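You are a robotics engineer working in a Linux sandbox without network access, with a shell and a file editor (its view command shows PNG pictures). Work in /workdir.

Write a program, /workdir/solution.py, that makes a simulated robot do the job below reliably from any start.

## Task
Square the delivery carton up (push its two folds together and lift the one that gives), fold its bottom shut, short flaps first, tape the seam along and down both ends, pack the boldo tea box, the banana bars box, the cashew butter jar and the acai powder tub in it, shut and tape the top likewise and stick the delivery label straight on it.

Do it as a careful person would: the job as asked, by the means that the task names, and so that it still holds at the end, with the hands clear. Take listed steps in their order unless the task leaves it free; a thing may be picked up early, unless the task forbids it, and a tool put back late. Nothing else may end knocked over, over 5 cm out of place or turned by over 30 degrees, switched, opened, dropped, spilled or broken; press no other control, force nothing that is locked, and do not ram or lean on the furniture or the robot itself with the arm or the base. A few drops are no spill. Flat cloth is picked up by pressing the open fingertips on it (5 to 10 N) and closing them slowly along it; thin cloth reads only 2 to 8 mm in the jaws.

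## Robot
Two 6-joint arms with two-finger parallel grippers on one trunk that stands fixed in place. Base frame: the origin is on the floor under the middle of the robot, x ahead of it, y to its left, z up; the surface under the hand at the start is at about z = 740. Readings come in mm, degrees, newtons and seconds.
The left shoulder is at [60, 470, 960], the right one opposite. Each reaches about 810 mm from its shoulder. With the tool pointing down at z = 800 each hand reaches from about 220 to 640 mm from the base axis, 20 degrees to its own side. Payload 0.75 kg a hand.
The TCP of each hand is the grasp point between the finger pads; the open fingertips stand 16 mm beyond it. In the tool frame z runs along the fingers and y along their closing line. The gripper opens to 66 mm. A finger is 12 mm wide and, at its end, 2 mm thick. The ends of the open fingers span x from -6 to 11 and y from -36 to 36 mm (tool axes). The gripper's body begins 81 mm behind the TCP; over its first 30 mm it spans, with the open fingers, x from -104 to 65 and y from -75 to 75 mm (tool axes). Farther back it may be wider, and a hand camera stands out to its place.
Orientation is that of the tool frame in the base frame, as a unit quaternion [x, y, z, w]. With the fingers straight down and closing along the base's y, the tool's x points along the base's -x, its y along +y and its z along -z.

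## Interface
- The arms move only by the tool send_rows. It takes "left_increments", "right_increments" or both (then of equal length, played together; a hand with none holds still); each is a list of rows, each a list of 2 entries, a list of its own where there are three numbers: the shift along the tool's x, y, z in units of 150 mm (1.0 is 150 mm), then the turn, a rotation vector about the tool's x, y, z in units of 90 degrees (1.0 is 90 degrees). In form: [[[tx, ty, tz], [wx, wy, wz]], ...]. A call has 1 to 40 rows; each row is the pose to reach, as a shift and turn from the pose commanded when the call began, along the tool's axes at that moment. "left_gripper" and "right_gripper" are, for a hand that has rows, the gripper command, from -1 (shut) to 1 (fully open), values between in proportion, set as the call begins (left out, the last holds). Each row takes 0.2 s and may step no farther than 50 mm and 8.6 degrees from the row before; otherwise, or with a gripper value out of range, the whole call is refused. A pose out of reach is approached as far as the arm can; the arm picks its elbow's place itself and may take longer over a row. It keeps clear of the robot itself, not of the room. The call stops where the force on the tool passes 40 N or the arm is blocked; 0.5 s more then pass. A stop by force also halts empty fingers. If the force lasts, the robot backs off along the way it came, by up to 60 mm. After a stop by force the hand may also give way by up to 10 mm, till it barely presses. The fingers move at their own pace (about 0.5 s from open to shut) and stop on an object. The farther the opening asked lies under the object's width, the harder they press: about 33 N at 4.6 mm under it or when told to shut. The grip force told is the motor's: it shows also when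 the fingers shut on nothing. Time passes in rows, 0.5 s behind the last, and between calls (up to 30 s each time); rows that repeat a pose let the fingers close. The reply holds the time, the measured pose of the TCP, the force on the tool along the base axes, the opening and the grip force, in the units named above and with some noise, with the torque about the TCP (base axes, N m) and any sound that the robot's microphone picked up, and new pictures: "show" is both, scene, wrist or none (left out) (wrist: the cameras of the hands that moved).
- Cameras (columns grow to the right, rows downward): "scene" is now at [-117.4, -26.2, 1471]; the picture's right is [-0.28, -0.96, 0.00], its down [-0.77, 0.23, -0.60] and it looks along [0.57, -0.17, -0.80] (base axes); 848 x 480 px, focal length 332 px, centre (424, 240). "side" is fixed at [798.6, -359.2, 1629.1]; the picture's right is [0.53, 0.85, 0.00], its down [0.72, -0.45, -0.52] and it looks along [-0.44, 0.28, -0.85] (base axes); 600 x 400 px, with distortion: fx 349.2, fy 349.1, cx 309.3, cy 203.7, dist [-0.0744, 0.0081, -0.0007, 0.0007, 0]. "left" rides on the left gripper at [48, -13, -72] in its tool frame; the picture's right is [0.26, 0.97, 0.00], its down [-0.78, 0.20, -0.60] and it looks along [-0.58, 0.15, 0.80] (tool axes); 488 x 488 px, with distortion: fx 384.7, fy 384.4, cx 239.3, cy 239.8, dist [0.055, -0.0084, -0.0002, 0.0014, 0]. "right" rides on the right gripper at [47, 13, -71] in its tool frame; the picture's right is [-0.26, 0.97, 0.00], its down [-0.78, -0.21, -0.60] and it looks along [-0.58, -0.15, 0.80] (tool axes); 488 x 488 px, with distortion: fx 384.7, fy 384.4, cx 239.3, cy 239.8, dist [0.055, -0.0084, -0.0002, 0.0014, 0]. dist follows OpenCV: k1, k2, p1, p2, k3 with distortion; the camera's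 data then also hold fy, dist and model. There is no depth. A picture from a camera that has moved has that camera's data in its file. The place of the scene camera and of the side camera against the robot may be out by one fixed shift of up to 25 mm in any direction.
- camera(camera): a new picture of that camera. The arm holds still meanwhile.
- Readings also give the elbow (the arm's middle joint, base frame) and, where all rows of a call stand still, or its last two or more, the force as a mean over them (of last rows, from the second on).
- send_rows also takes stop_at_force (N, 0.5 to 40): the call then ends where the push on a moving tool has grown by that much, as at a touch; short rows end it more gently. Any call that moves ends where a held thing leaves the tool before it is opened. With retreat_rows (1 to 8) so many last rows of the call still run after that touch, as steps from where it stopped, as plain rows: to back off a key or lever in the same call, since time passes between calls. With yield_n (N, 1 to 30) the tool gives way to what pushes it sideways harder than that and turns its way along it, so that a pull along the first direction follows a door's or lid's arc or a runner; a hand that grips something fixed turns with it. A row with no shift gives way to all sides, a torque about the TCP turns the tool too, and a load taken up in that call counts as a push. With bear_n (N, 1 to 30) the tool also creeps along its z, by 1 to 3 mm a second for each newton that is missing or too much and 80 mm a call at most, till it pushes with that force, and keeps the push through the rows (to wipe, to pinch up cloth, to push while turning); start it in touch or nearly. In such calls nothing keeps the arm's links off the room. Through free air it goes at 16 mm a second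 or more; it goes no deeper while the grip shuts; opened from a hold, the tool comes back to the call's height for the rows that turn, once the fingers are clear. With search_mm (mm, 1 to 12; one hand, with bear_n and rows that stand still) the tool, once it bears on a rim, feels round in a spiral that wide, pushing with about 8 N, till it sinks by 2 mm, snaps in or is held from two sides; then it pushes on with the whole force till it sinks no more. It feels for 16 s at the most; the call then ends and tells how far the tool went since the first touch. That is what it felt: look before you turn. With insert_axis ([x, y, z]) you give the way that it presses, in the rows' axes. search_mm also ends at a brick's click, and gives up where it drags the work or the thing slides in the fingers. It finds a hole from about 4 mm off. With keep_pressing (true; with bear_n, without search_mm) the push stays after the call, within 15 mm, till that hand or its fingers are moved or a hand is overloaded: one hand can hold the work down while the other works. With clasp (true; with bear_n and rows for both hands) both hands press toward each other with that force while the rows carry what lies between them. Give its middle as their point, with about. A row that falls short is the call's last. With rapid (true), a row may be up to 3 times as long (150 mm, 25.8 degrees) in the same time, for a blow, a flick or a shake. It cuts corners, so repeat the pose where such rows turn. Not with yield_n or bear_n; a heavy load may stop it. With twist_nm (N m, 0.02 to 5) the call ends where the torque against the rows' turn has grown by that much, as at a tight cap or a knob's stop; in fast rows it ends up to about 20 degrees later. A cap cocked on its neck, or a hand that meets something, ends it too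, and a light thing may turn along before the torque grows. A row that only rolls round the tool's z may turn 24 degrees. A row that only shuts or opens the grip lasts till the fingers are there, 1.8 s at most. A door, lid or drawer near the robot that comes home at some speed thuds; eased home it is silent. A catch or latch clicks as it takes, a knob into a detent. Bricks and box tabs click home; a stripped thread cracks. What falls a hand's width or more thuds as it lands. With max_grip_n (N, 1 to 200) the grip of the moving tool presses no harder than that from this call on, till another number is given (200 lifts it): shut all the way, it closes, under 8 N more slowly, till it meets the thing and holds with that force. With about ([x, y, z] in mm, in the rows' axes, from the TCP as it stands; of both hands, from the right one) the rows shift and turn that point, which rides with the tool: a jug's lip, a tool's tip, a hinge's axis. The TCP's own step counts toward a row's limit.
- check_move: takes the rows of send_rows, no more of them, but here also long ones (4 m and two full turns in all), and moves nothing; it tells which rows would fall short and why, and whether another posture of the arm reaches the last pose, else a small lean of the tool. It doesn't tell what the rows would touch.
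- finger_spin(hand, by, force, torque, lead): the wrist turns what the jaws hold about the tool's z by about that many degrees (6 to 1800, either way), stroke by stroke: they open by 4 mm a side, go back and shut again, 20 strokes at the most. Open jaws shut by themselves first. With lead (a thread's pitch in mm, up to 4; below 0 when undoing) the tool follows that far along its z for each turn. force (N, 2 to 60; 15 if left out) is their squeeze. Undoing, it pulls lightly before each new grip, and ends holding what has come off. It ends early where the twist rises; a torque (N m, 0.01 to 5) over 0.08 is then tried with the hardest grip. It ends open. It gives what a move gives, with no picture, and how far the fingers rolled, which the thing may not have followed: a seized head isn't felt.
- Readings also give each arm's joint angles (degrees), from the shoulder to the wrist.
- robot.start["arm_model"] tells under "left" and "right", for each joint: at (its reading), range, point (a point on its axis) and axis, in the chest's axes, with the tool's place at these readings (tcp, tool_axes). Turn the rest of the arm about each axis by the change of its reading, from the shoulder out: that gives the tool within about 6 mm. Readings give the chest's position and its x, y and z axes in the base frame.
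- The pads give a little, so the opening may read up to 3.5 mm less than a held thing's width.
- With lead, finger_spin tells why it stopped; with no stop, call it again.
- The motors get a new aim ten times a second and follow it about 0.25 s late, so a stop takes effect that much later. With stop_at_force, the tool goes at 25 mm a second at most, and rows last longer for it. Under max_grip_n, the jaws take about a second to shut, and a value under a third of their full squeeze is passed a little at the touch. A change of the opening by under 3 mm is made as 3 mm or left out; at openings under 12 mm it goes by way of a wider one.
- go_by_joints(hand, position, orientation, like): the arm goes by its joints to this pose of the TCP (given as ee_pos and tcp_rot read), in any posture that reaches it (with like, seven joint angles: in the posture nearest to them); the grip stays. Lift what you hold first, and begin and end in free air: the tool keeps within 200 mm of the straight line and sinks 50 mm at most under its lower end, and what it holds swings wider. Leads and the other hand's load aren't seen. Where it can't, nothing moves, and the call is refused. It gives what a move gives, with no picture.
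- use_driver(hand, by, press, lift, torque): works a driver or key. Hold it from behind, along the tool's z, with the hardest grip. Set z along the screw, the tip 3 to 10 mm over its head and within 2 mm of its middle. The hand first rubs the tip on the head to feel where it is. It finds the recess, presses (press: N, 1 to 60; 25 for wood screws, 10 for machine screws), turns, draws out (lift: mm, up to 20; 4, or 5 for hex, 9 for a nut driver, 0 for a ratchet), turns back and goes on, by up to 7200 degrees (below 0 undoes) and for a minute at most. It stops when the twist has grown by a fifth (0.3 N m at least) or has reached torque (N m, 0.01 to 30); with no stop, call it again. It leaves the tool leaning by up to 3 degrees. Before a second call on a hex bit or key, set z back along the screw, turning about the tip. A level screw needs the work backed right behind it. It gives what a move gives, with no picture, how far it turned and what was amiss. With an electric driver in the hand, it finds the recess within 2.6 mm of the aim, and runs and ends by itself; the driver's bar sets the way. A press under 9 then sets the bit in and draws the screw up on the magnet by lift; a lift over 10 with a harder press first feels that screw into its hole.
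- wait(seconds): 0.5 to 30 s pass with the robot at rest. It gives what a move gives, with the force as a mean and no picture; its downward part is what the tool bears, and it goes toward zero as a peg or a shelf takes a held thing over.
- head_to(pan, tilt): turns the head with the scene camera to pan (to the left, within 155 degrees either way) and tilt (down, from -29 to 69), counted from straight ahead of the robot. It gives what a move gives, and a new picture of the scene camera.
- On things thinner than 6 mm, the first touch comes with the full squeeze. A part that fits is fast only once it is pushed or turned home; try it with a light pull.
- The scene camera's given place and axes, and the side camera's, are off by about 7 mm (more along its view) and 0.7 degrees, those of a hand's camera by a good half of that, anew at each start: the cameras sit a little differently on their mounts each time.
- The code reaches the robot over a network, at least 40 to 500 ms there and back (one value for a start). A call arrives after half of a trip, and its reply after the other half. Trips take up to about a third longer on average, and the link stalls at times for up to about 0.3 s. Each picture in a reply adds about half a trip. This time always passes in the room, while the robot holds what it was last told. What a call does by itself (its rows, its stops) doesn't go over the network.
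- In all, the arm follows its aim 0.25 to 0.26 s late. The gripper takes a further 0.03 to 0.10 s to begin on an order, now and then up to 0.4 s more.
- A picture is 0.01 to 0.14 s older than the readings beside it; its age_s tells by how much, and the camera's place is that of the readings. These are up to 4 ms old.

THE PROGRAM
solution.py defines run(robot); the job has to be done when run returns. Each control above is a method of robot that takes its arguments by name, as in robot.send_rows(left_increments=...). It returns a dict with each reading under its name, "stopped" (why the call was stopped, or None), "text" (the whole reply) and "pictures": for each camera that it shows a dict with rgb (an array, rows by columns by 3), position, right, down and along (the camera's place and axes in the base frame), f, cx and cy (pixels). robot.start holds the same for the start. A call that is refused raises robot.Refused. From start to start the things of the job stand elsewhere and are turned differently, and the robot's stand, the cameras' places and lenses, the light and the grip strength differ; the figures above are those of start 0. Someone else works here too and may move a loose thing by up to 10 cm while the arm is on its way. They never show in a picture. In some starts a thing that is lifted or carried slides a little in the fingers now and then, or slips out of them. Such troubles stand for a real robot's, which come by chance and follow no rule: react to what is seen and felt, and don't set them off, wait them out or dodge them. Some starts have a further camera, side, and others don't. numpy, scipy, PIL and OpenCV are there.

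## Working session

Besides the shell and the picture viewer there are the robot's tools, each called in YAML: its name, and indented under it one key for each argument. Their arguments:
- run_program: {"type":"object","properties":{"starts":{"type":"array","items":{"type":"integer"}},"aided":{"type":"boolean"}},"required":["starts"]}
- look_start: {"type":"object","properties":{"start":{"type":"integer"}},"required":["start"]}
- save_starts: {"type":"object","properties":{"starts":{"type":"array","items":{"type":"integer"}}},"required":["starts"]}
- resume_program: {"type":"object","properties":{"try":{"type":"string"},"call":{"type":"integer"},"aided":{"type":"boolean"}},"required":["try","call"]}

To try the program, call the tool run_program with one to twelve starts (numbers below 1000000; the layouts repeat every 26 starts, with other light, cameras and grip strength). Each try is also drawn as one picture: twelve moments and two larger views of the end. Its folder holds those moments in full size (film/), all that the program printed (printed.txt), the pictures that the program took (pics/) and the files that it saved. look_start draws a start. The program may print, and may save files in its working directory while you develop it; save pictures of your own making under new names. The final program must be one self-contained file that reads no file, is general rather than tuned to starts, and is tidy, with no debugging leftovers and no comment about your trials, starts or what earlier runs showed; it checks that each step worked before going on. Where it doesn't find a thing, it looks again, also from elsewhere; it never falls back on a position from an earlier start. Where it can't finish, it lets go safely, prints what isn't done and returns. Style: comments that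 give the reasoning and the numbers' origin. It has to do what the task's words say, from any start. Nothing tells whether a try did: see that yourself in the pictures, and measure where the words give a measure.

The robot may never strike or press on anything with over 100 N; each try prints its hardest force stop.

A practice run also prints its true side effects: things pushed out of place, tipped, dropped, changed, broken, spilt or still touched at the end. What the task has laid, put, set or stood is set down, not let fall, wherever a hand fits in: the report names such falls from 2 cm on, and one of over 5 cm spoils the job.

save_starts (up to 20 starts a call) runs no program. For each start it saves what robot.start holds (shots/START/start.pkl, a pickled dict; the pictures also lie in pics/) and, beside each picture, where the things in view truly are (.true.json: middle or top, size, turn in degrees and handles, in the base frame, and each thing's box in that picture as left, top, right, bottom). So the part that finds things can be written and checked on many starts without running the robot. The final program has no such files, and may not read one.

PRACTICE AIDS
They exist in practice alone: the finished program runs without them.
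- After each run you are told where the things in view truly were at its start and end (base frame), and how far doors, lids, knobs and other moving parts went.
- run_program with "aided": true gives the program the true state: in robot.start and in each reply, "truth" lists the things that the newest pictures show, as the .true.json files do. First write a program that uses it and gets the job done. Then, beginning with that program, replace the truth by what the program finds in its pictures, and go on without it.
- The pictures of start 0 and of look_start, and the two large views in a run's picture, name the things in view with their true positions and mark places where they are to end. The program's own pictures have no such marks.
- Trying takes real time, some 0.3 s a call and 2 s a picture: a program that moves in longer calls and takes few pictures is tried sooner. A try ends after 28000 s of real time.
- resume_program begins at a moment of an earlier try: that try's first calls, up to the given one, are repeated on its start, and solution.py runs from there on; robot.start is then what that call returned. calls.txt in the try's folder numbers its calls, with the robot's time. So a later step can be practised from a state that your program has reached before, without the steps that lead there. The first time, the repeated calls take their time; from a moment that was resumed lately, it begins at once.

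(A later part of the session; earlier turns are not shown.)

```bash
cd /workdir && cat src/10_geom.py src/20_rig.py
```

```text
import itertools
import re
from collections import namedtuple
from functools import cached_property

import cv2
import numpy as np
from scipy.optimize import least_squares
from scipy.sparse.csgraph import dijkstra
from scipy.spatial.distance import cdist
from scipy.spatial.transform import Rotation

# Millimetres and degrees throughout; a pose is (position, matrix of axes).
X, Y, Z = np.eye(3)
TABLE = 740.0  # about the height of its top, as given
HANDS = ("left", "right")


class Trouble(Exception):
    """A step cannot be done, or its check shows that it did not work."""


def vec(*v):
    return np.array(v, float)


def norm(v):
    return float(np.linalg.norm(v))


def unit(v):
    return np.asarray(v, float) / norm(v)


def sin(a):
    return np.sin(np.radians(a))


def cos(a):
    return np.cos(np.radians(a))


def atan2(y, x):
    return np.degrees(np.arctan2(y, x))


def acos(c):
    return np.degrees(np.arccos(np.clip(c, -1, 1)))


def wrap(a, period=360):
    return (a + period / 2) % period - period / 2


def rot_x(a):
    c, s = cos(a), sin(a)
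    return np.array([[1, 0, 0], [0, c, -s], [0, s, c]])


def rot_y(a):
    c, s = cos(a), sin(a)
    return np.array([[c, 0, s], [0, 1, 0], [-s, 0, c]])


def rot_z(a):
    c, s = cos(a), sin(a)
    return np.array([[c, -s, 0], [s, c, 0], [0, 0, 1]])


def turn(v):
    """The matrix of a rotation vector."""
    return cv2.Rodrigues(np.radians(np.asarray(v, float)))[0]


def turn_of(R):
    """The rotation vector of a matrix."""
    return Rotation.from_matrix(R).as_rotvec(degrees=True)


def tool(z, y):
    """Tool axes with the fingers along z, closing as nearly along y as may be."""
    z = unit(z)
    y = unit(y - z * np.dot(y, z))
    return np.column_stack([np.cross(y, z), y, z])


def leaning(toward, lean, roll=0):
    """Tool axes with the fingers leant from straight down toward a level direction.

    Without roll they close in the plane of the lean.
    """
    return tool(toward * sin(lean) - Z * cos(lean), toward * cos(lean) + Z * sin(lean)) @ rot_z(roll)


def tip_at(p, R):
    """The pose that has the middle between the fingertips at p."""
    return p - R[:, 2] * TIP, R


def shifted(pose, by):
    return pose[0] + by, pose[1]


def compose(a, b):
    """Pose b, given in frame a, in the frame that a is given in."""
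    return a[0] + a[1] @ b[0], a[1] @ b[1]


def inverse(pose):
    return -pose[1].T @ pose[0], pose[1].T


def between(a, b, t):
    return a[0] + (b[0] - a[0]) * t, a[1] @ turn(turn_of(a[1].T @ b[1]) * t)


# A thing's shape is a list of parts: boxes, or cylinders round their z. The colour is that of the +z face.
Part = namedtuple("Part", "middle axes half colour round tag", defaults=(None, False, None))


def block(middle, size, colour=None, axes=np.eye(3), tag=None):
    return Part(vec(*middle), axes, vec(*size) / 2, colour, False, tag)


def drum(middle, radius, height, colour=None):
    return Part(vec(*middle), np.eye(3), vec(radius, radius, height / 2), colour, True)


def placed(parts, pose):
    return [Part(*compose(pose, part), *part[2:]) for part in parts]


def stacked(parts):
    """The parts' middles, axes and half sizes, each as one array."""
    return [np.array([part[k] for part in parts]) for k in range(3)]


def gaps_to(points, parts):
    """Each point's distance from the nearest part; below 0 inside."""
    middle, axes, half = stacked(parts)
    local = (points - middle[:, None]) @ axes
    drums = [part.round for part in parts]
    local[drums, :, 0], local[drums, :, 1] = np.hypot(local[drums, :, 0], local[drums, :, 1]), 0
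    out = np.abs(local) - half[:, None]
    return (np.linalg.norm(np.maximum(out, 0), axis=2) + np.minimum(out.max(2), 0)).min(0)


def filling(parts):
    """Spheres that fill the parts, each as x, y, z and radius."""
    spheres = []
    for part in parts:
        radius = min(12, *part.half)
        room = part.half - radius
        grid = np.array(list(itertools.product(*(np.linspace(-r, r, 1 + int(np.ceil(r / 18))) for r in room))))
        if part.round:
            grid[:, :2] /= np.maximum(1, np.hypot(grid[:, :1], grid[:, 1:2]) / (room[0] + 1e-9))
        spheres.append(np.c_[part.middle + grid @ part.axes.T, np.full(len(grid), radius)])
    return np.vstack(spheres)


def gap_between(spheres, parts):
    return (gaps_to(spheres[:, :3], parts) - spheres[:, 3]).min()


# ---------------------------------------------------------------- kinematics
# Link lengths and ranges as robot.start["arm_model"] gives them, without the
# fixed third joint. The left arm counts three of its joints the other way.
SHOULDER = {"left": vec(60, 470, 960), "right": vec(60, -470, 960)}
SENSE = {"left": vec(-1, 1, 1, -1, 1, -1), "right": np.ones(6)}
ELBOW, FOREARM, HAND = vec(60, 0, 300), 300.0, 199.7
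LOWEST = vec(-175, -104, 2, -175, -105, -175) + 3
HIGHEST = vec(175, 70, 178, 175, 126, 175) - 3
BENT = 8.0       # rows fall short where the wrist is straighter than this
STRETCH = 580.0  # shoulder to wrist at most; nearer the straight arm's 606, friction reads as 40 N
TIP = 16.0       # the fingertips' stand beyond the TCP


def chain(hand, q):
    """The TCP's pose, and each joint's axis with a point on it."""
    q = q * SENSE[hand]
    waist = rot_z(q[0])
    upper = waist @ rot_y(q[1])
    fore = upper @ rot_y(q[2] - 90)
    rolled = fore @ rot_x(q[3])
    bent = rolled @ rot_y(q[4])
    shoulder = SHOULDER[hand]
    elbow = shoulder + upper @ ELBOW
    wrist = elbow + fore[:, 0] * FOREARM
    axes = np.array([Z, waist[:, 1], waist[:, 1], fore[:, 0], rolled[:, 1], bent[:, 0]])
    pose = wrist + bent[:, 0] * HAND, bent @ rot_x(q[5]) @ rot_y(90)
    return pose, axes * SENSE[hand][:, None], np.array([shoulder, shoulder, elbow, wrist, wrist, wrist])


def forward(hand, q):
    return chain(hand, q)[0]


def posture(hand, pose, bend=1):
    """The joint angles for a pose with the wrist bent to the side of that sign; None if out of reach."""
    p, R = pose
    d = p - R[:, 2] * HAND - SHOULDER[hand]
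    far, upper = norm(d), norm(ELBOW)
    if not 100 < far < STRETCH:
        return None
    crank = atan2(ELBOW[0], ELBOW[2])
    waist = atan2(d[1], d[0])
    lift = atan2(np.hypot(d[0], d[1]), d[2]) - crank \
        - acos((upper ** 2 + far ** 2 - FOREARM ** 2) / (2 * upper * far))
    elbow = 180 + crank - acos((upper ** 2 + FOREARM ** 2 - far ** 2) / (2 * upper * FOREARM))
    M = (rot_z(waist) @ rot_y(lift + elbow - 90)).T @ R @ rot_y(-90)
    s = np.sign(bend)
    q = SENSE[hand] * (waist, lift, elbow, atan2(s * M[1, 0], -s * M[2, 0]), s * acos(M[0, 0]),
                       atan2(s * M[0, 1], s * M[0, 2]))
    return q if np.all(q >= LOWEST) and np.all(q <= HIGHEST) and abs(q[4]) >= BENT else None


def weight_torques(hand, q, load):
    """Gravity's torque on each joint (N m), with rough link masses and a load (kg) at the TCP."""
    (p, R), axes, points = chain(hand, q)
    torques = np.zeros(6)
    for mass, at, joints in ((0.85, points[2], 2), (0.6, points[3], 3),
                             (0.7, p - 100 * R[:, 2], 6), (load, p, 6)):
        arms = np.cross(at - points[:joints], -Z)
        torques[:joints] += mass * 9.81e-3 * (arms * axes[:joints]).sum(1)
    return torques


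# -------------------------------------------------------------------- motion
# How the soft joints miss their aim, fitted to aimed and read joint angles:
# degrees per N m of weight, and the lag by friction, which grows with the
# weight at the shoulder.
SAG = vec(0, 0.16, 0.08, 0.65, 0.27, 0)
LAG = vec(0.14, 0.14, 0.42, 0.25, 0.28, 0.2)
LAG_PER_NM = vec(0, 0.095, 0, 0, 0, 0)
GIVE = vec(0.45, 0.13, 0.13, 0.4, 0.6, 0)  # degrees per N m, from pressing on a table
ROW_MM, ROW_DEG, ROW_JOINT = 45.0, 7.6, 14.0  # a row's limits, less room for that correction
WIDE = 66.0


def split_rows(start, rows):
    """Rows, each a pose for every hand, with more put in where a step is too long."""
    split = [start]
    for row in rows:
        legs = list(zip(split[-1], row))
        parts = 1 + int(max(max(norm(b[0] - a[0]) / 49.5, norm(turn_of(a[1].T @ b[1])) / 8.4) for a, b in legs))
        split += [[between(a, b, (k + 1) / parts) for a, b in legs] for k in range(parts)]
    return split[1:]


class Arm:
    """One arm's aim, and the command that brings the soft joints there."""

    def __init__(self, hand):
        self.hand = hand
        self.zero = np.zeros(6)  # true joint angles less their readings
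        self.way = np.zeros(6)   # which way each joint last moved
        self.trim = np.zeros(6)  # what settling has added to the aim
        self.load = 0.0          # kg in the hand
        self.push = np.zeros(3)  # N that the tool is to press with
        self.q = None            # the joint angles aimed at
        self.sent = None         # the pose that the robot holds as commanded

    @property
    def aim(self):
        return forward(self.hand, self.q)

    def command(self, q):
        self.way = np.clip(self.way + (q - self.q) / 0.2, -1, 1)
        self.trim = self.trim * np.exp(-np.abs(q - self.q).max() / 60)  # it holds for one posture only
        self.q = q
        torques = weight_torques(self.hand, q, self.load)
        lag = (LAG + LAG_PER_NM * np.abs(torques)) * self.way
        (p, _), axes, points = chain(self.hand, q)
        press = GIVE * (np.cross(p - points, self.push) * axes).sum(1) / 1000
        return q + self.trim - self.zero - SAG * torques + lag + press


class Rig:
    """The robot, moved by true poses in the base frame."""

    def __init__(self, robot):
        self.robot = robot
        self.now = robot.start
        self.arms = {hand: Arm(hand) for hand in HANDS}
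        self.heard = []

    def call(self, name, **arguments):
        reply = getattr(self.robot, name)(**arguments)
        if "time_s" in reply:
            self.now = reply
        for line in re.findall(r"heard: (.*)", reply["text"]):
            self.heard += re.findall(r"\w+", line)
        return reply

    def read_joints(self, hand):
        return np.delete(vec(*self.now[hand + "_joint angles"]), 2)

    def read_pose(self, hand):
        return vec(*self.now[hand + "_ee_pos"]), Rotation.from_quat(self.now[hand + "_tcp_rot"]).as_matrix()

    def joints(self, hand):
        return self.read_joints(hand) + self.arms[hand].zero

    def pose(self, hand):
        """Where the TCP truly is. The read pose is finer than the rounded joint angles."""
        (p, R), (p0, R0) = forward(hand, self.joints(hand)), forward(hand, self.read_joints(hand))
        read = self.read_pose(hand)
        return read[0] + p - p0, R @ R0.T @ read[1]

    def miss(self, hand):
        return self.pose(hand)[0] - self.arms[hand].aim[0]

    def opening(self, hand):
        return self.now[hand + "_opening"]

    def swing(self, hand, q):
        """Go to a posture by the robot's own joint move, which also crosses a straight wrist."""
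        arm = self.arms[hand]
        if arm.q is None:
            arm.q = self.joints(hand)
        before = arm.q, arm.way, arm.trim
        arm.trim, arm.push = np.zeros(6), np.zeros(3)
        command = arm.command(q)
        p, R = forward(hand, command)
        try:
            reply = self.call("go_by_joints", hand=hand, position=p.tolist(),
                              orientation=Rotation.from_matrix(R).as_quat().tolist(),
                              like=np.insert(command, 2, 0).tolist())
        except self.robot.Refused as why:
            arm.q, arm.way, arm.trim = before
            raise Trouble(f"the {hand} arm refuses a joint move: {why}")
        arm.sent = p, R
        if reply["stopped"]:
            self.lose_track(reply["stopped"])

    def lose_track(self, why):
        """After a stop the robot takes the measured poses as the commanded ones."""
        for hand, arm in self.arms.items():
            arm.q, arm.sent, arm.trim = self.joints(hand), self.read_pose(hand), np.zeros(6)
        raise Trouble(f"a move was stopped: {why}")

    def play(self, tracks, grip=None, push=None, **options):
        """Send tracks of joint angles, a row each. By hand: grip, openings in mm; push, forces in N."""
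        for hand in tracks:
            self.arms[hand].push = (push or {}).get(hand, np.zeros(3))
        rows = [[forward(hand, self.arms[hand].command(q)) for hand, q in zip(tracks, step)]
                for step in zip(*tracks.values())]
        for _ in range(len(rows) // 20 + 8):
            rows = split_rows([self.arms[hand].sent for hand in tracks], rows)
            arguments = {key: value for key, value in options.items() if key != "show" or len(rows) <= 40}
            for hand, poses in zip(tracks, zip(*rows[:40])):
                p0, R0 = self.arms[hand].sent
                arguments[hand + "_increments"] = [
                    [(R0.T @ (p - p0) / 150).tolist(), (turn_of(R0.T @ R) / 90).tolist()] for p, R in poses]
                if grip and hand in grip:
                    arguments[hand + "_gripper"] = float(2 * grip[hand] / WIDE - 1)
            try:
                reply, done = self.call("send_rows", **arguments), 40
            except self.robot.Refused as why:
                for hand in tracks:
                    self.arms[hand].q = self.joints(hand)
                raise Trouble(f"a move was refused: {why}")
            for hand, pose in zip(tracks, rows[:40][-1]):
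                self.arms[hand].sent = self.read_pose(hand) if reply["stopped"] else pose
            # A board that touches both open fingers counts as held, and the call ends when it leaves one.
            loss = re.search(r"row (\d+) \((\w+) hand\): the held thing left", reply["stopped"] or "")
            if loss and not self.arms[loss[2]].load:
                done = max(0, int(loss[1]) - 2)
            elif reply["stopped"] or "out of reach" in reply["text"]:
                self.lose_track(reply["stopped"] or "a row fell short")
            rows = rows[done:]
            if not rows:
                return reply
        self.lose_track("something keeps catching in the fingers")

    def tracks(self, ways, pace=ROW_MM, start=None):
        """Joint angles along straight lines through each hand's poses, the hands in step."""
        q = {hand: (start or {}).get(hand, self.arms[hand].q) for hand in ways}
        tracks = {hand: [] for hand in ways}
        for leg in range(len(next(iter(ways.values())))):
            ends = {hand: (forward(hand, q[hand]), ways[hand][leg]) for hand in ways}
            rows = max(max(norm(b[0] - a[0]) / pace, norm(turn_of(a[1].T @ b[1])) / ROW_DEG)
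                       for a, b in ends.values())
            step = 1 / max(1, np.ceil(rows - 1e-6))
            done = 0.0
            while done < 1 - 1e-6:
                # Near a straight wrist the forearm spins fast, so the row is cut down.
                for share in (1, 0.5, 0.25, 0.12):
                    t = min(1.0, done + step * share)
                    new = {hand: posture(hand, between(*ends[hand], t), q[hand][4]) for hand in ways}
                    if all(new[hand] is not None and np.abs(new[hand] - q[hand]).max() < ROW_JOINT
                           for hand in ways):
                        break
                else:
                    raise Trouble("out of reach: " + ", ".join(
                        f"{hand} {ends[hand][1][0].round()} from {q[hand].round()}" for hand in ways))
                q, done = new, t
                for hand in ways:
                    tracks[hand].append(q[hand])
        return tracks

    def move(self, ways, pace=ROW_MM, grip=None, push=None):
        """Move each hand through its list of poses; pace is in mm a row."""
        return self.play(self.tracks(ways, pace), grip, push)

    def grip(self, rows=3, force=200, **openings):
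        """Set openings. The rows give a late gripper time: 0.5 s to begin and 0.5 s to shut."""
        return self.play({hand: [self.arms[hand].q] * rows for hand in openings}, openings, max_grip_n=force)

    def settle(self, *hands, within=1.5):
        """Correct what the joints still miss their aim by. Only for a hand in free air."""
        for _ in range(2):
            off = [hand for hand in hands if norm(self.miss(hand)) > within]
            if not off:
                return
            for hand in off:
                arm = self.arms[hand]
                error = np.clip(arm.q - self.joints(hand), -1.5, 1.5)
                error[np.abs(error) < 0.12] = 0
                arm.trim = arm.trim + error
                arm.way = np.where(error != 0, np.sign(error), arm.way)
            self.play({hand: [self.arms[hand].q] for hand in off})
```

```bash
cd /workdir && cat src/25_room.py
```

```text
# ------------------------------------------------------------- keeping clear
def hand_spheres():
    """Spheres that fill the hand as the scene camera shows it: x, y, z, radius, and the finger's side."""
    spheres = []
    for side, z in itertools.product((-1, 1), np.arange(14, -78, -9)):
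        wide, thick = min(5 + 0.31 * (TIP - z), 27), min(2 + 0.41 * (TIP - z), 27)
        r = min(thick / 2, 7)
        spheres += [(x * (wide - r), side * (thick - r), z, r, side) for x in (-1, 0, 1)]
    spheres += [(x, y, -88, 13, 0) for x in (-15, 15) for y in np.linspace(-66, 66, 9)]  # the rail
    spheres += [(-15, 0, -122, 34, 0), (-55, 0, -125, 18, 0), (-90, 0, -118, 28, 0)]     # motor and bracket
    spheres += [(52, y, -84, 15, 0) for y in (-12, 12)] + [(0, 0, -160, 35, 0)]          # camera and wrist
    return np.array(spheres)


HAND_SPHERES = hand_spheres()
ROOMY = 20.0  # a gap that covers the errors of sight and of the soft joints in fast moves


def arm_spheres(hand, q, opening):
    (p, R), _, points = chain(hand, q)
    links = np.vstack([np.linspace(points[3], points[2], 9), np.linspace(points[2], points[1], 6)[1:-1]])
    return np.vstack([np.c_[p + (HAND_SPHERES[:, :3] + HAND_SPHERES[:, 4:] * Y * opening / 2) @ R.T, HAND_SPHERES[:, 3]],
                      np.c_[links, np.full(len(links), 38.0)]])


def gap_of_spheres(a, b):
    return (cdist(a[:, :3], b[:, :3]) - a[:, 3:] - b[:, 3]).min()


def rows_between(hand, a, b):
    """Joint angles, a row each, along the straight line in joint space from a to b."""
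    poses = [forward(hand, a + (b - a) * t) for t in np.linspace(0, 1, 7)]
    rows = max(np.abs(b - a).max() / ROW_JOINT, *(
        6 * max(norm(v[0] - u[0]) / ROW_MM, norm(turn_of(u[1].T @ v[1])) / ROW_DEG) for u, v in zip(poses, poses[1:])))
    return list(np.linspace(a, b, int(rows) + 2)[1:])


def options(*lists):
    """Every choice of one from each list, those from the lists' heads first."""
    picks = sorted(itertools.product(*(range(len(one)) for one in lists)), key=sum)
    return [[one[k] for one, k in zip(lists, pick)] for pick in picks]


Leg = namedtuple("Leg", "poses pace push")
Stand = namedtuple("Stand", "hand start opening", defaults=(None,))  # a posture to travel to


def leg(*poses, pace=10, push=(0, 0, 0)):
    """Poses to pass at so many mm a row, with a push of so many N; friction takes 4 tenths of that."""
    return Leg(poses, pace, vec(*push))


class Way:
    """A hand's legs by name. Given in a thing's frame, they follow it when it is seen elsewhere."""

    def __init__(self, hand, legs, thing=None, opening=None, bend=1):
        self.hand, self.legs, self.thing, self.opening, self.bend = hand, legs, thing, opening, bend

    @property
    def frame(self):
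        return self.thing.pose if self.thing else (np.zeros(3), np.eye(3))

    def poses(self, *names):
        frame = self.frame
        return [compose(frame, pose) for name in names or self.legs for pose in self.legs[name].poses]

    @property
    def start(self):
        q = posture(self.hand, self.poses()[0], self.bend)
        if q is None:
            raise Trouble(f"the work has moved out of the {self.hand} hand's reach")
        return q


class Thing:
    """Something on the table. Its state: its place, its yaw, and the angles that its shape takes.

    yaws: the range that its yaw is sought in; loose: by how much each of the angles may be off.
    """

    def __init__(self, name, shape, yaws=(-180, 180), loose=()):
        self.name, self.shape, self.yaws, self.loose, self.state = name, shape, yaws, loose, None

    def at(self, state):
        return placed(self.shape(*state[4:]), (state[:3], rot_z(state[3])))

    @property
    def parts(self):
        return self.at(self.state)

    @property
    def pose(self):
        return self.state[:3].copy(), rot_z(self.state[3])


class Room(Rig):
    """The robot among the things that it knows of."""

    def __init__(self, robot):
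        super().__init__(robot)
        self.top = TABLE  # the table's height as the calibrated cameras and arms have it
        self.things = []
        self.held = {}    # by hand, the thing that it carries and that thing's pose in the tool frame
        self.dice = np.random.default_rng(0)

    def obstacles(self, skip=()):
        """All parts round the arms but the things, and the parts with the tags, that are to be skipped."""
        parts = [block((700, 0, self.top - 50), (1800, 3000, 100), tag="table"),
                 block((-112, 0, 742), (600, 1400, 200), tag="stand")]  # the robot's own, as check_move bounds it
        parts += [part for thing in self.things if thing not in skip for part in thing.parts]
        return [part for part in parts if part.tag not in skip]

    def load(self, hand):
        thing, grip = self.held[hand]
        return placed(thing.shape(), grip)

    def body(self, hand, opening=None):
        """A function that gives the spheres of an arm and its load in a posture."""
        opening = self.opening(hand) if opening is None else opening
        load = filling(self.load(hand)) if hand in self.held else np.zeros((0, 4))

        def spheres(q):
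            p, R = forward(hand, q)
            return np.vstack([arm_spheres(hand, q, opening), np.c_[p + load[:, :3] @ R.T, load[:, 3]]])
        return spheres

    def gauge(self, hand, opening=None, skip=()):
        """A function that tells a posture's gap to the things and the other arm."""
        parts, body = self.obstacles(skip), self.body(hand, opening)
        others = [self.body(other)(self.arms[other].q) for other in HANDS if other not in (hand, *skip)]

        def gap(q):
            spheres = body(q)
            return min([gap_between(spheres, parts)] + [gap_of_spheres(spheres, other) for other in others])
        return gap

    def track(self, way):
        return np.array(self.tracks({way.hand: way.poses()}, 25, {way.hand: way.start})[way.hand])

    def swept(self, way):
        return np.vstack(list(map(self.body(way.hand, way.opening), self.track(way))))

    def judge(self, way, gap):
        """The least gap along a way, and how awkward its postures are."""
        try:
            track = self.track(way)
        except Trouble:
            return -np.inf, 0
        straight = max(0, 30 - np.abs(track[:, 4]).min()) + max(0, 55 - track[:, 2].min())
        twisted = max(0, np.abs(track[:, [3, 5]]).max() - 155)
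        far = np.abs(track[0] - self.arms[way.hand].q).max()
        return min(map(gap, track)), 0.3 * (straight + twisted) + 0.02 * far

    def choose(self, hand, ways, thing=None, opening=None, skip=(), least=3.0, enough=12.0):
        """Of several sets of legs that would do, the Way with most room; the earlier, the better liked."""
        best, best_score, gauge, good = None, -np.inf, self.gauge(hand, opening, skip), 0
        for rank, legs in enumerate(ways):
            if best_score > enough - 0.3 * rank or good >= 8:
                break
            for bend in (1, -1):
                way = Way(hand, legs, thing, opening, bend)
                if all(posture(hand, pose, bend) is not None for pose in way.poses()):
                    gap, awkward = self.judge(way, gauge)
                    score = min(gap, enough) - awkward - 0.3 * rank
                    good += gap >= least
                    if gap >= least and score > best_score:
                        best, best_score = way, score
        if best is None:
            raise Trouble(f"the {hand} hand has no room or reach for its next move")
        return best

    def route(self, hand, goal, opening):
        """Rows to a posture: the shortest chain of free joint moves by way of poses above and behind both ends."""
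        ends = [self.arms[hand].q, goal]
        gap = self.gauge(hand, max(opening, self.opening(hand)))
        tight = [(forward(hand, q)[0], gap(q)) for q in ends]

        def free(q):
            # An end may lie close to things; the gap has to grow from there.
            p = forward(hand, q)[0]
            return gap(q) >= min(ROOMY, *(g - 2 + 0.12 * norm(p - at) for at, g in tight))

        def passable(a, b):
            steps = 2 + int(np.abs(b - a) @ vec(11, 11, 8, 3, 4, 2) / 25)  # mm a degree, each joint
            return all(map(free, self.dice.permutation(np.linspace(a, b, steps))))

        nodes = list(ends)
        for q, back, up in itertools.product(ends, (0, 50, 130), (0, 50, 130, 250)):
            p, R = forward(hand, q)
            nodes.append(posture(hand, (p - back * R[:, 2] + up * Z, R), q[4]) if back or up else None)
        for t in self.dice.random(80):
            q = ends[0] + (goal - ends[0]) * t + self.dice.normal(vec(0, -15, -10, 0, 0, 0), 20)
            nodes.append(np.clip(q, LOWEST + 10, HIGHEST - 10))
        if ends[0][4] * goal[4] < 0:
            nodes += [np.r_[q[:4], bend, q[5]] for q in nodes[-40:] for bend in (-BENT - 2, BENT + 2)]
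        nodes = np.array(ends + [q for q in nodes[2:] if q is not None and abs(q[4]) >= BENT and free(q)])
        scaled = nodes * vec(2, 2, 1.7, 1, 1, 1)
        cost, passed = cdist(scaled, scaled) + 5, set()
        # The wrist goes over to its other side only by a short step of that joint alone.
        rest = np.delete(nodes, 4, 1)
        cost[(np.outer(nodes[:, 4], nodes[:, 4]) < 0) & (cdist(rest, rest) > 0)] = np.inf
        cost[(np.outer(nodes[:, 4], nodes[:, 4]) < -(BENT + 3) ** 2)] = np.inf
        for _ in range(300):
            length, before = dijkstra(cost, indices=1, return_predecessors=True)
            if np.isinf(length[0]):
                break
            path = [0]
            while path[-1] != 1:
                path.append(before[path[-1]])
            for a, b in zip(path, path[1:]):
                if (a, b) not in passed and not passable(nodes[a], nodes[b]):
                    cost[a, b] = cost[b, a] = np.inf
                    break
                passed.add((a, b))
            else:
                rows = [q for a, b in zip(path, path[1:]) for q in rows_between(hand, nodes[a], nodes[b])]
                return [q for q in rows if abs(q[4]) >= BENT]
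        raise Trouble(f"the {hand} arm finds no free way")

    def travel(self, *ways):
        """Take the hands through free air to where their ways begin, together where they keep apart."""
        tracks = {way.hand: self.route(way.hand, way.start, way.opening or 0) for way in ways}
        grip = {way.hand: way.opening for way in ways if way.opening is not None}
        rows = max(3, *map(len, tracks.values()))
        tracks = {hand: track + track[-1:] * (rows - len(track)) for hand, track in tracks.items()}
        over = [hand for hand, track in tracks.items() if track[-1][4] * self.arms[hand].q[4] < 0]
        if len(ways) == 2:
            bodies = [map(self.body(hand, WIDE), track) for hand, track in tracks.items()]
            if over or min(map(gap_of_spheres, *bodies)) < ROOMY:
                for way in ways:
                    self.travel(way)
                return
        for hand in over:
            row = next(k for k, q in enumerate(tracks[hand]) if q[4] * self.arms[hand].q[4] < 0)
            self.play({hand: tracks[hand][:row] or [self.arms[hand].q]}, grip)
            tracks[hand] = tracks[hand][row:]
            self.swing(hand, tracks[hand][0])
        self.play(tracks, grip)

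    def do(self, names, *ways):
        """Go along the named legs, one after the other, the hands in step."""
        for name in names.split():
            poses = {way.hand: way.poses(name) or [self.arms[way.hand].aim] for way in ways}
            count = max(map(len, poses.values()))
            self.move({hand: some + some[-1:] * (count - len(some)) for hand, some in poses.items()},
                      min(way.legs[name].pace for way in ways),
                      push={way.hand: way.frame[1] @ way.legs[name].push for way in ways})

    def park(self, *hands):
        """Raise arms over their own shoulders' line, where they hide nothing and are in no one's way."""
        stands = [Stand(hand, np.r_[0, -25, 95, self.arms[hand].q[3:]]) for hand in hands]
        stands = [stand for stand in stands if np.abs(stand.start - self.arms[stand.hand].q).max() > 5]
        if stands:
            self.travel(*stands)
```

```bash
cd /workdir && cat src/30_sight.py src/35_fit.py src/40_things.py
```

```text
# --------------------------------------------------------------- calibration
# What is unknown at a start, with its likely size: for each arm the six joints'
# zeros, and for each camera its shift and turn along its own axes.
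DOUBT = {"left": vec(1, 1, 1, 2, 2, 2, 3, 3, 6, 0.5, 0.5, 0.5), "scene": vec(*[1] * 6, 15, 15, 18, 0.7, 0.7, 0.7)}
DOUBT["right"] = DOUBT["left"]
# Postures that look at the table's far middle, picked from many so that the zeros come out surest.
TOUR = {"left": [(27, 29, 66, 64, 66, 26), (27, 19, 73, 32, 87, 3), (56, 45, 61, -38, 47, 7),
                 (74, 50, 60, -83, 70, -112), (93, -25, 146, -54, 73, 28), (92, -35, 150, -106, 51, -97),
                 (3, -40, 140, -97, -64, -139), (5, 0, 148, -79, -76, 147), (74, 42, 65, 104, -61, 47),
                 (77, 43, 67, 132, -65, -125)],
        "right": [(-29, -25, 141, 59, 86, -41), (-40, -23, 146, 72, 97, -21), (35, 18, 77, 41, 46, 93),
                  (55, 47, 58, -52, 93, 10), (64, 36, 63, -59, 74, -77), (100, -17, 133, -93, 76, -80),
                  (93, -17, 156, -60, 83, 47), (-18, 10, 113, -121, -83, 133), (83, -43, 157, 72, -53, 70),
                  (60, 42, 63, 140, -67, -79)]}

# The tones of things less the table's, measured in pictures under many lights.
COLOURS = {"white": (0, -0.03, 0), "card": (-0.35, 0.52, 0.07), "green": (-0.5, -0.06, 0.4),
           "yellow": (-0.25, 0.85, 0.2), "brown": (-1, 1.03, -0.04), "purple": (-0.48, -0.18, -0.5),
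           "orange": (-0.45, 1.1, 0.2), "black": (-1.7, -0.08, -0.02)}


class View:
    """A picture and its camera, whose given place is corrected by the calibration."""

    def __init__(self, name, picture, joints, openings=None):
        self.name, self.rgb, self.joints, self.openings = name, picture["rgb"], joints, openings
        axes = np.column_stack([picture[axis] for axis in ("right", "down", "along")])
        self.given = vec(*picture["position"]), Rotation.from_matrix(axes).as_matrix()
        self.eye, self.axes = self.given
        self.focal = vec(picture["f"], picture.get("fy", picture["f"]))
        self.centre = vec(picture["cx"], picture["cy"]) - 0.5  # counted from the first pixel's middle
        self.dist = vec(*picture.get("dist", np.zeros(5)))
        self.arms = np.full(self.rgb.shape[:2], np.inf, np.float32)  # how far off an arm is, where one shows
        self.white = np.zeros(3)

    def correct(self, errors):
        zero, shift, tilt = np.split(errors[self.name], (6, 9))
        self.eye, self.axes = self.given[0] + self.given[1] @ shift, self.given[1] @ turn(tilt)
        if self.name in HANDS:
            q = self.joints[self.name]
            (p0, R0), (p, R) = forward(self.name, q), forward(self.name, q + zero)
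            self.eye, self.axes = p + R @ R0.T @ (self.eye - p0), R @ R0.T @ self.axes
        return self

    def project(self, points):
        d = (points - self.eye) @ self.axes
        x, y = np.moveaxis(np.clip(d[..., :2] / np.maximum(d[..., 2:], 1), -1.6, 1.6), -1, 0)
        k1, k2, p1, p2, k3 = self.dist
        r = x * x + y * y
        s = 1 + r * (k1 + r * (k2 + r * k3)) + 2 * (p1 * y + p2 * x)
        return np.stack([x * s + p2 * r, y * s + p1 * r], -1) * self.focal + self.centre

    def rays(self, pixels):
        xy = cv2.undistortPoints(((pixels - self.centre) / self.focal)[:, None], np.eye(3), self.dist)[:, 0]
        rays = np.c_[xy, np.ones(len(xy))] @ self.axes.T
        return rays / np.linalg.norm(rays, axis=1, keepdims=True)

    def cover(self, spheres):
        """Mark what an arm hides."""
        middles, radii = spheres[:, :3], spheres[:, 3]
        depth = (middles - self.eye) @ self.axes[:, 2]
        far = np.linalg.norm(middles - self.eye, axis=1)
        for k in np.argsort(-far):
            if depth[k] > 0.45 * far[k]:
                size = (1.15 * radii[k] + 2) * self.focal[0] * far[k] / depth[k] ** 2
                cv2.circle(self.arms, self.project(middles[k]).astype(int).tolist(), int(size + 2), far[k], -1)

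    def shows(self, points, parts=()):
        """Which points are in the picture, and neither behind an arm nor behind one of the parts."""
        seen = look_up(self.arms, self.project(points)) > np.linalg.norm(points - self.eye, axis=-1) + 15
        if parts:
            middle, axes, half = stacked(parts)
            half[[part.round for part in parts], :2] *= 0.7  # the box inside a cylinder
            start = (self.eye - middle[:, None]) @ axes
            ray = (points - self.eye) @ axes + 1e-9
            half = np.maximum(half - 0.7, 0.01)[:, None] * np.sign(ray)
            enter, leave = ((-half - start) / ray).max(2), ((half - start) / ray).min(2)
            seen &= ~(enter < np.minimum(leave, 0.998)).any(0)
        return seen

    @cached_property
    def tones(self):
        """Brightness, red against blue, green against both; as logarithms, so that shade shifts only the first."""
        logs = np.log(cv2.GaussianBlur(np.float32(self.rgb), None, 1.5 if self.name in HANDS else 0.7) + 16)
        return cv2.transform(logs, np.float32([[1 / 3] * 3, [1, 0, -1], [-0.5, 1, -0.5]]))

    @cached_property
    def contrast(self):
        """The picture in shades that put an edge where it truly is, colour counting for more than shadow."""
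        blurred = cv2.GaussianBlur(np.float32(self.rgb), None, 1.5 if self.name in HANDS else 0.6)
        return cv2.transform(blurred, np.float32([[0.25] * 3, [1, 0, -1], [-0.7, 1.4, -0.7]]))

    @cached_property
    def grain(self):
        """The cosine and sine of twice the angle of the edges' normal; faint or tangled edges count little."""
        gx, gy = (cv2.Sobel(self.contrast, -1, *order) / 8 for order in ((1, 0), (0, 1)))
        xx, yy, xy = (gx * gx).sum(2), (gy * gy).sum(2), (gx * gy).sum(2)
        field = np.dstack([xx - yy, 2 * xy]) / (xx + yy + 40)[..., None]
        return cv2.GaussianBlur(field, None, 3.0 if self.name in HANDS else 1.0)

    def likeness(self, points, colour):
        """From 0 to 1, how like a colour the picture is at points. Bright light pales the strong colours."""
        colour = vec(*COLOURS[colour])
        off = (look_up(self.tones, self.project(points)) - self.white - colour) / (vec(0.3, 0.1, 0.06) + abs(colour) / 4)
        return np.exp(-0.5 * (off * off).sum(-1))


def look_up(image, pixels):
    """An image's values at pixels; 0 outside it."""
    u, v = np.moveaxis(np.rint(pixels).astype(int), -1, 0)
    inside = (u > 2) & (v > 2) & (u < image.shape[1] - 3) & (v < image.shape[0] - 3)
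    values = image[v * inside, u * inside]
    values[~inside] = 0
    return values


def skew_of(a, b, base):
    """By what angle two rays, from cameras a base apart, miss each other."""
    u, v = np.cross(base, a), np.cross(base, b)
    return np.degrees((u * b).sum(-1) / np.sqrt((u * u).sum(-1) + (v * v).sum(-1) + 1e-9))


def calibrate(views):
    """The errors (as in DOUBT) at which the rays to like spots in the pictures meet, and how many do by view."""
    sift, spots, looks = cv2.SIFT_create(2500, contrastThreshold=0.015), [], []
    for view in views:
        keys, look = sift.detectAndCompute(cv2.cvtColor(view.rgb, cv2.COLOR_RGB2GRAY), None)
        spots.append(view.rays(np.array([key.pt for key in keys]) - 0.25) @ view.axes)  # SIFT's own shift
        looks.append(np.sqrt(look / (look.sum(1, keepdims=True) + 1e-9)))

    def errors_of(x):
        return {name: part * DOUBT[name] for name, part in zip(DOUBT, x.reshape(3, -1))}

    def pairs_within(limit):
        for (i, a), (j, b) in itertools.combinations(enumerate(views), 2):
            u, v, base = spots[i] @ a.axes.T, spots[j] @ b.axes.T, unit(b.eye - a.eye)
            # Rays that meet lie in one plane with the base and draw together ahead.
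            may = (np.abs(np.cross(base, u) @ v.T) < sin(limit)) & ((u @ base)[:, None] - v @ base > -sin(limit))
            like = np.where(may, looks[i] @ looks[j].T, 0)
            rows, best = np.arange(len(u)), like.argmax(1)
            first, mutual = like[rows, best], like.argmax(0)[best] == rows
            like[rows, best] = 0
            good = mutual & (1 - first < 0.55 * (1 - np.maximum(like.max(1), 0.85)))
            good &= np.linalg.norm(spots[i] - spots[j][best], axis=1) > 0.02  # the fingers ride along
            if good.sum() >= 8:
                keep = rows[good][np.argsort(-first[good])[:120]]
                yield i, j, spots[i][keep], spots[j][best[keep]]

    def skews(x):
        placed = [view.correct(errors_of(x)) for view in views]
        return [skew_of(u @ placed[i].axes.T, v @ placed[j].axes.T, placed[j].eye - placed[i].eye)
                for i, j, u, v in pairs]

    x = np.zeros(36)
    for limit, scales in ((14, (3, 1.5, 0.7, 0.3, 0.15)), (1.2, (0.15, 0.06))):
        pairs = list(pairs_within(limit))
        if len(pairs) < len(views):
            raise Trouble("the cameras see too little in common")
        for scale in np.repeat(scales, 4):
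            r = np.concatenate(skews(x))
            J = np.column_stack([(np.concatenate(skews(x + step)) - r) / 1e-3 for step in np.eye(36) * 1e-3])
            weights = 0.3 / scale ** 2 / (1 + (r / scale) ** 2) ** 2
            x = x - np.linalg.solve(J.T * weights @ J + np.eye(36), J.T @ (weights * r) + x)
    met = np.zeros(len(views), int)
    for (i, j, _, _), r in zip(pairs, skews(x)):
        met[[i, j]] += (np.abs(r) < 0.1).sum()
    return errors_of(x), met


# ------------------------------------------------- finding shapes in pictures
def edge_marks(parts, eye, step):
    """Marks on the edges that face an eye: each one's part, and its place and direction in that part's axes."""
    marks = []
    for index, part in enumerate(parts):
        e, half = (eye - part.middle) @ part.axes, part.half
        if part.round:
            a = np.linspace(0, 360, max(12, int(6.3 * half[0] / step)), endpoint=False)
            out = np.c_[cos(a), sin(a), 0 * a]
            for end in (-1, 1):
                keep = out[(out @ e > half[0]) | (end * e[2] > half[2])]
                marks.append((index, keep * half[0] + end * half[2] * Z, keep @ rot_z(90)))
                side = rot_z(atan2(e[1], e[0]) + end * acos(half[0] / norm(e[:2]))) @ X * half[0]
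                marks.append((index, side + np.outer(spread(half[2], step), Z), Z))
            continue
        for a, sb, sc in itertools.product(range(3), (-1, 1), (-1, 1)):
            b, c = (a + 1) % 3, (a + 2) % 3
            faces = int(sb * e[b] > half[b]) + int(sc * e[c] > half[c])
            # On a board the inner edge lies too near the outline to be told from it.
            if half[a] > 3 and (faces == 1 or faces == 2 and min(half[b], half[c]) > 3):
                along = spread(half[a], step)
                at = np.empty((len(along), 3))
                at[:, a], at[:, b], at[:, c] = along, sb * half[b], sc * half[c]
                marks.append((index, at, np.eye(3)[a]))
    return (np.concatenate([np.full(len(at), index) for index, at, _ in marks]), np.vstack([m[1] for m in marks]),
            np.vstack([np.broadcast_to(way, at.shape) for _, at, way in marks]))


def spread(half, step):
    count = max(1, int(2 * half / step))
    return (2 * np.arange(count) + 1 - count) * half / count


def trace(parts, index, at):
    middle, axes, _ = stacked(parts)
    return middle[index] + np.einsum("nij,nj->ni", axes[index], at)


def normals(view, points, ahead):
    way = view.project(ahead) - view.project(points)
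    return way[..., ::-1] * (1, -1) / (np.linalg.norm(way, axis=-1, keepdims=True) + 1e-9)


def seen_marks(view, parts, others, step):
    index, at, way = edge_marks(parts, view.eye, step)
    points = trace(parts, index, at)
    seen = view.shows(points, parts + others)
    return index[seen], at[seen], points[seen], normals(view, points, trace(parts, index, at + way))[seen]


def match(views, parts, others, step, shifts=np.zeros((1, 3))):
    """From 0 to about 0.8, how well the edges of a shape that show agree with views, at each of some shifts."""
    score, count = np.zeros(len(shifts)), 6
    for view in views:
        _, _, points, n = seen_marks(view, parts, others, step)
        wanted = np.c_[n[:, 0] ** 2 - n[:, 1] ** 2, 2 * n[:, 0] * n[:, 1]]
        score += (look_up(view.grain, view.project(points + shifts[:, None])) * wanted).sum((1, 2))
        count += len(points)
    return score / count


def paint(view, parts, shifts=np.zeros((1, 3))):
    """How much of a shape has its colours in a view, at each of some shifts; what an arm hides counts half."""
    scores = []
    for part in parts:
        if part.colour:
            spots = np.array([(0.75 * cos(a), 0.75 * sin(a), 1) for a in range(20, 360, 45)])
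            points = part.middle + (spots * part.half * (1 if part.round else (1.15, 1.15, 1))) @ part.axes.T
            points = points + shifts[:, None]
            scores.append(np.where(view.shows(points), view.likeness(points, part.colour), 0.3).mean(1))
    return np.mean(scores, 0) if scores else np.full(len(shifts), 0.3)


def snap(view, pixels, n, reach):
    """How far along each normal the best edge within reach (pixels) lies, and how plain it is."""
    t = np.linspace(-1.3, 1.3, 41)
    at = np.float32(pixels[:, None] + (n * reach[:, None])[:, None] * t[:, None])
    slope = np.linalg.norm(np.gradient(cv2.remap(view.contrast, at, None, cv2.INTER_CUBIC), axis=1), axis=2)
    slope = slope / (reach * (t[1] - t[0]))[:, None]
    peaks = np.pad((slope[:, 1:-1] >= slope[:, :-2]) & (slope[:, 1:-1] > slope[:, 2:]), ((0, 0), (1, 1)))
    plain = peaks * slope / (slope + 6)
    best = (plain * np.exp(-1.2 * t * t)).argmax(1)
    return t[best] * reach, plain[np.arange(len(best)), best]


def fit(shape, state, doubt, views, others, step, reaches=(9, 6, 4)):
    """The state, within its doubt, at which a shape's edges lie on those in the views."""
    steps = np.diag(doubt)[np.flatnonzero(doubt)]
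    x = np.zeros(len(steps))
    for reach in reaches:
        parts = shape(state + x @ steps)
        nudged = [shape(state + x @ steps + 0.01 * one) for one in steps]
        rows = []
        for view in views:
            index, at, points, n = seen_marks(view, parts, others, step)
            if len(points):
                pixels, mm = view.project(points), (points - view.eye) @ view.axes[:, 2] / view.focal[0]
                off, plain = snap(view, pixels, n, reach / mm)
                slopes = [((view.project(trace(moved, index, at)) - pixels) * n).sum(1) * mm * 100 for moved in nudged]
                rows.append(np.column_stack([off * mm, plain, *slopes]))
        if not rows:
            break
        rows = np.vstack(rows)
        off, plain, J, dx = rows[:, 0], rows[:, 1], rows[:, 2:], np.zeros(len(x))
        for scale in (reach, reach / 2, reach / 3, reach / 3):
            weights = plain / (1 + ((off - J @ dx) / scale) ** 2) ** 2 / 6
            dx = np.linalg.solve(J.T * weights @ J + np.eye(len(x)), J.T @ (weights * off) - x)
        x = x + dx
    return state + x @ steps


def sweep(shape, state, view, others, step, cells, yaws):
    """The few likeliest of the states with these places (x, y) and yaws, best first."""
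    tried = []
    for yaw in yaws:
        parts = shape(np.r_[0, 0, state[2], yaw, state[4:]])
        colour = paint(view, parts, cells @ np.eye(2, 3))
        left = np.argsort(-colour)[:300 if np.ptp(colour) else None]
        for _ in range(6):  # what shows of the edges is much the same within 150 mm
            if len(left) and colour[left[0]] > 0.5 * colour.max():
                home = cells[left[0]]
                near = np.abs(cells[left] - home).max(1) < 150 + 50 * (len(left) > 300)
                group, left = left[near], left[~near]
                there = placed(parts, (np.r_[home, 0], np.eye(3)))
                score = 0.5 * colour[group] + match([view], there, others, step, (cells[group] - home) @ np.eye(2, 3))
                tried.append((score.max(), np.r_[cells[group[score.argmax()]], state[2], yaw, state[4:]]))
    best = []
    for _, state in sorted(tried, key=lambda one: -one[0]):
        if len(best) < 4 and all(np.abs(state - other).max() > 20 for other in best):
            best.append(state)
    return best


def cells_round(middle, half, step):
    return np.stack(np.meshgrid(*(m + spread(h, step) for m, h in zip(middle, np.broadcast_to(half, 2)))), -1).reshape(-1, 2)


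# ---------------------------------------------------------------- the things
# All measures are taken from pictures. The carton's creases lie on the inner
# faces, and the short flaps hinge one board lower so that the long ones close over them.
LONG, SHORT, HIGH, BOARD, FLAP, SLOT = 220.0, 150.0, 101.0, 3.5, 76.0, 3.0
END, SIDE = LONG / 2 + BOARD, SHORT / 2 + BOARD  # from the middle to the walls' outer faces
FAR, LEFT, NEAR, RIGHT = SIDES = range(4)        # with the seam leading away from the robot
FLAT = 2.0                                       # the walls' angle as it is delivered


def carton_parts(flaps, other, corner):
    """Four walls, one end's four flaps (tagged by side) and the other end's, each folded in by its angle.

    Axes: along the seam, across it, and out of the first end, from the carton's middle.
    """
    walls, ends = [], ([], [])
    slant = rot_z(corner) @ X * SHORT / 2
    for side, at, yaw in zip(SIDES, (X * LONG / 2, slant, -X * LONG / 2, -slant), (corner - 90, 90, corner + 90, -90)):
        wide, high = (LONG, HIGH) if side in (LEFT, RIGHT) else (SHORT, HIGH - 2 * BOARD)
        wall = rot_z(yaw)
        walls.append(block(at + wall @ X * BOARD / 2, (high, wide, BOARD), "card", wall @ rot_y(90)))
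        for parts, end, angle, tag in zip(ends, (wall, wall @ rot_x(180)), (flaps[side], other), (side, None)):
            flap = end @ rot_y(-angle)
            parts.append(block(at + end @ Z * high / 2 + flap @ vec(BOARD, 0, FLAP) / 2,
                               (FLAP, wide - 2 * SLOT, BOARD), "card", flap @ rot_y(90), tag))
    return walls + ends[0] + ends[1]


def lying_middle(corner):
    return Z * BOARD + vec(cos(corner), 0, sin(corner)) * SHORT / 2, rot_x(90)


def lying_carton(corner):
    """From the middle of the wall that it lies on; x to that wall's right end, y away from the bottom flaps."""
    return placed(carton_parts((0, 0, 0, 0), 0, corner), lying_middle(corner))


def standing_carton(far, left, near, right, below):
    """From the middle between the upper long flaps' creases; x along the seam."""
    return placed(carton_parts((far, left, near, right), below, 90), (-Z * HIGH / 2, np.eye(3)))


# The tape gun's axes: from the handle toward the nose, toward the blade's side,
# and up the roll's axis. The origin is where the hand grips, on the handle next
# to the roll, so that the weight has little lever.
ROLL, ROLLER, BLADE, GUN_MIDDLE = vec(80.5, 27, 1), vec(185.5, -31.5, 1), vec(176, -1, 1), vec(65, 18, 0)
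ROLLER_R, GUN_HALF, GUN_KG, TAPE_WIDTH = 13.0, 29.0, 0.35, 48.0


def gun_shape():
    return [drum(ROLL, 53.5, TAPE_WIDTH, "orange"), drum(ROLL + Z * TAPE_WIDTH / 2, 37.5, 1, "green"),
            block((-44, 0, 0), (130, 19, 28), "green"), drum(ROLLER, 12, 52)]


LABEL = vec(114, 76, 0.2)
LABEL_AT = vec(-25, 0, 75)  # its near end overhangs the feeder


def feeder_shape():
    return [block((0, 0, 37), (116, 120, 74), "black"), block(LABEL_AT, LABEL, "white", tag="label")]


def leaflet_shape():
    return [block(rot_y(30) @ vec(2, 0, 152) + 5 * Z, (303, 420, 4), "white", rot_y(-60))]


def table_shape():
    return [block((0, 0, -14), (700, 1300, 28))]


class Good(Thing):
    """A box, or a pot with a lid of that radius, from the middle of its foot."""

    def __init__(self, name, size, colour, lid=None):
        self.size, self.round = vec(*size), lid is not None
        _, wide, high = size
        parts = [block((0, 0, high / 2), size, colour)]
        if lid:
            parts = [drum((0, 0, high - 6.5), lid, 13, colour), drum((0, 0, high / 2 - 9), wide / 2 - 1, high - 18)]
        super().__init__(name, lambda: parts, (0, 1) if lid else (-90, 90))
```

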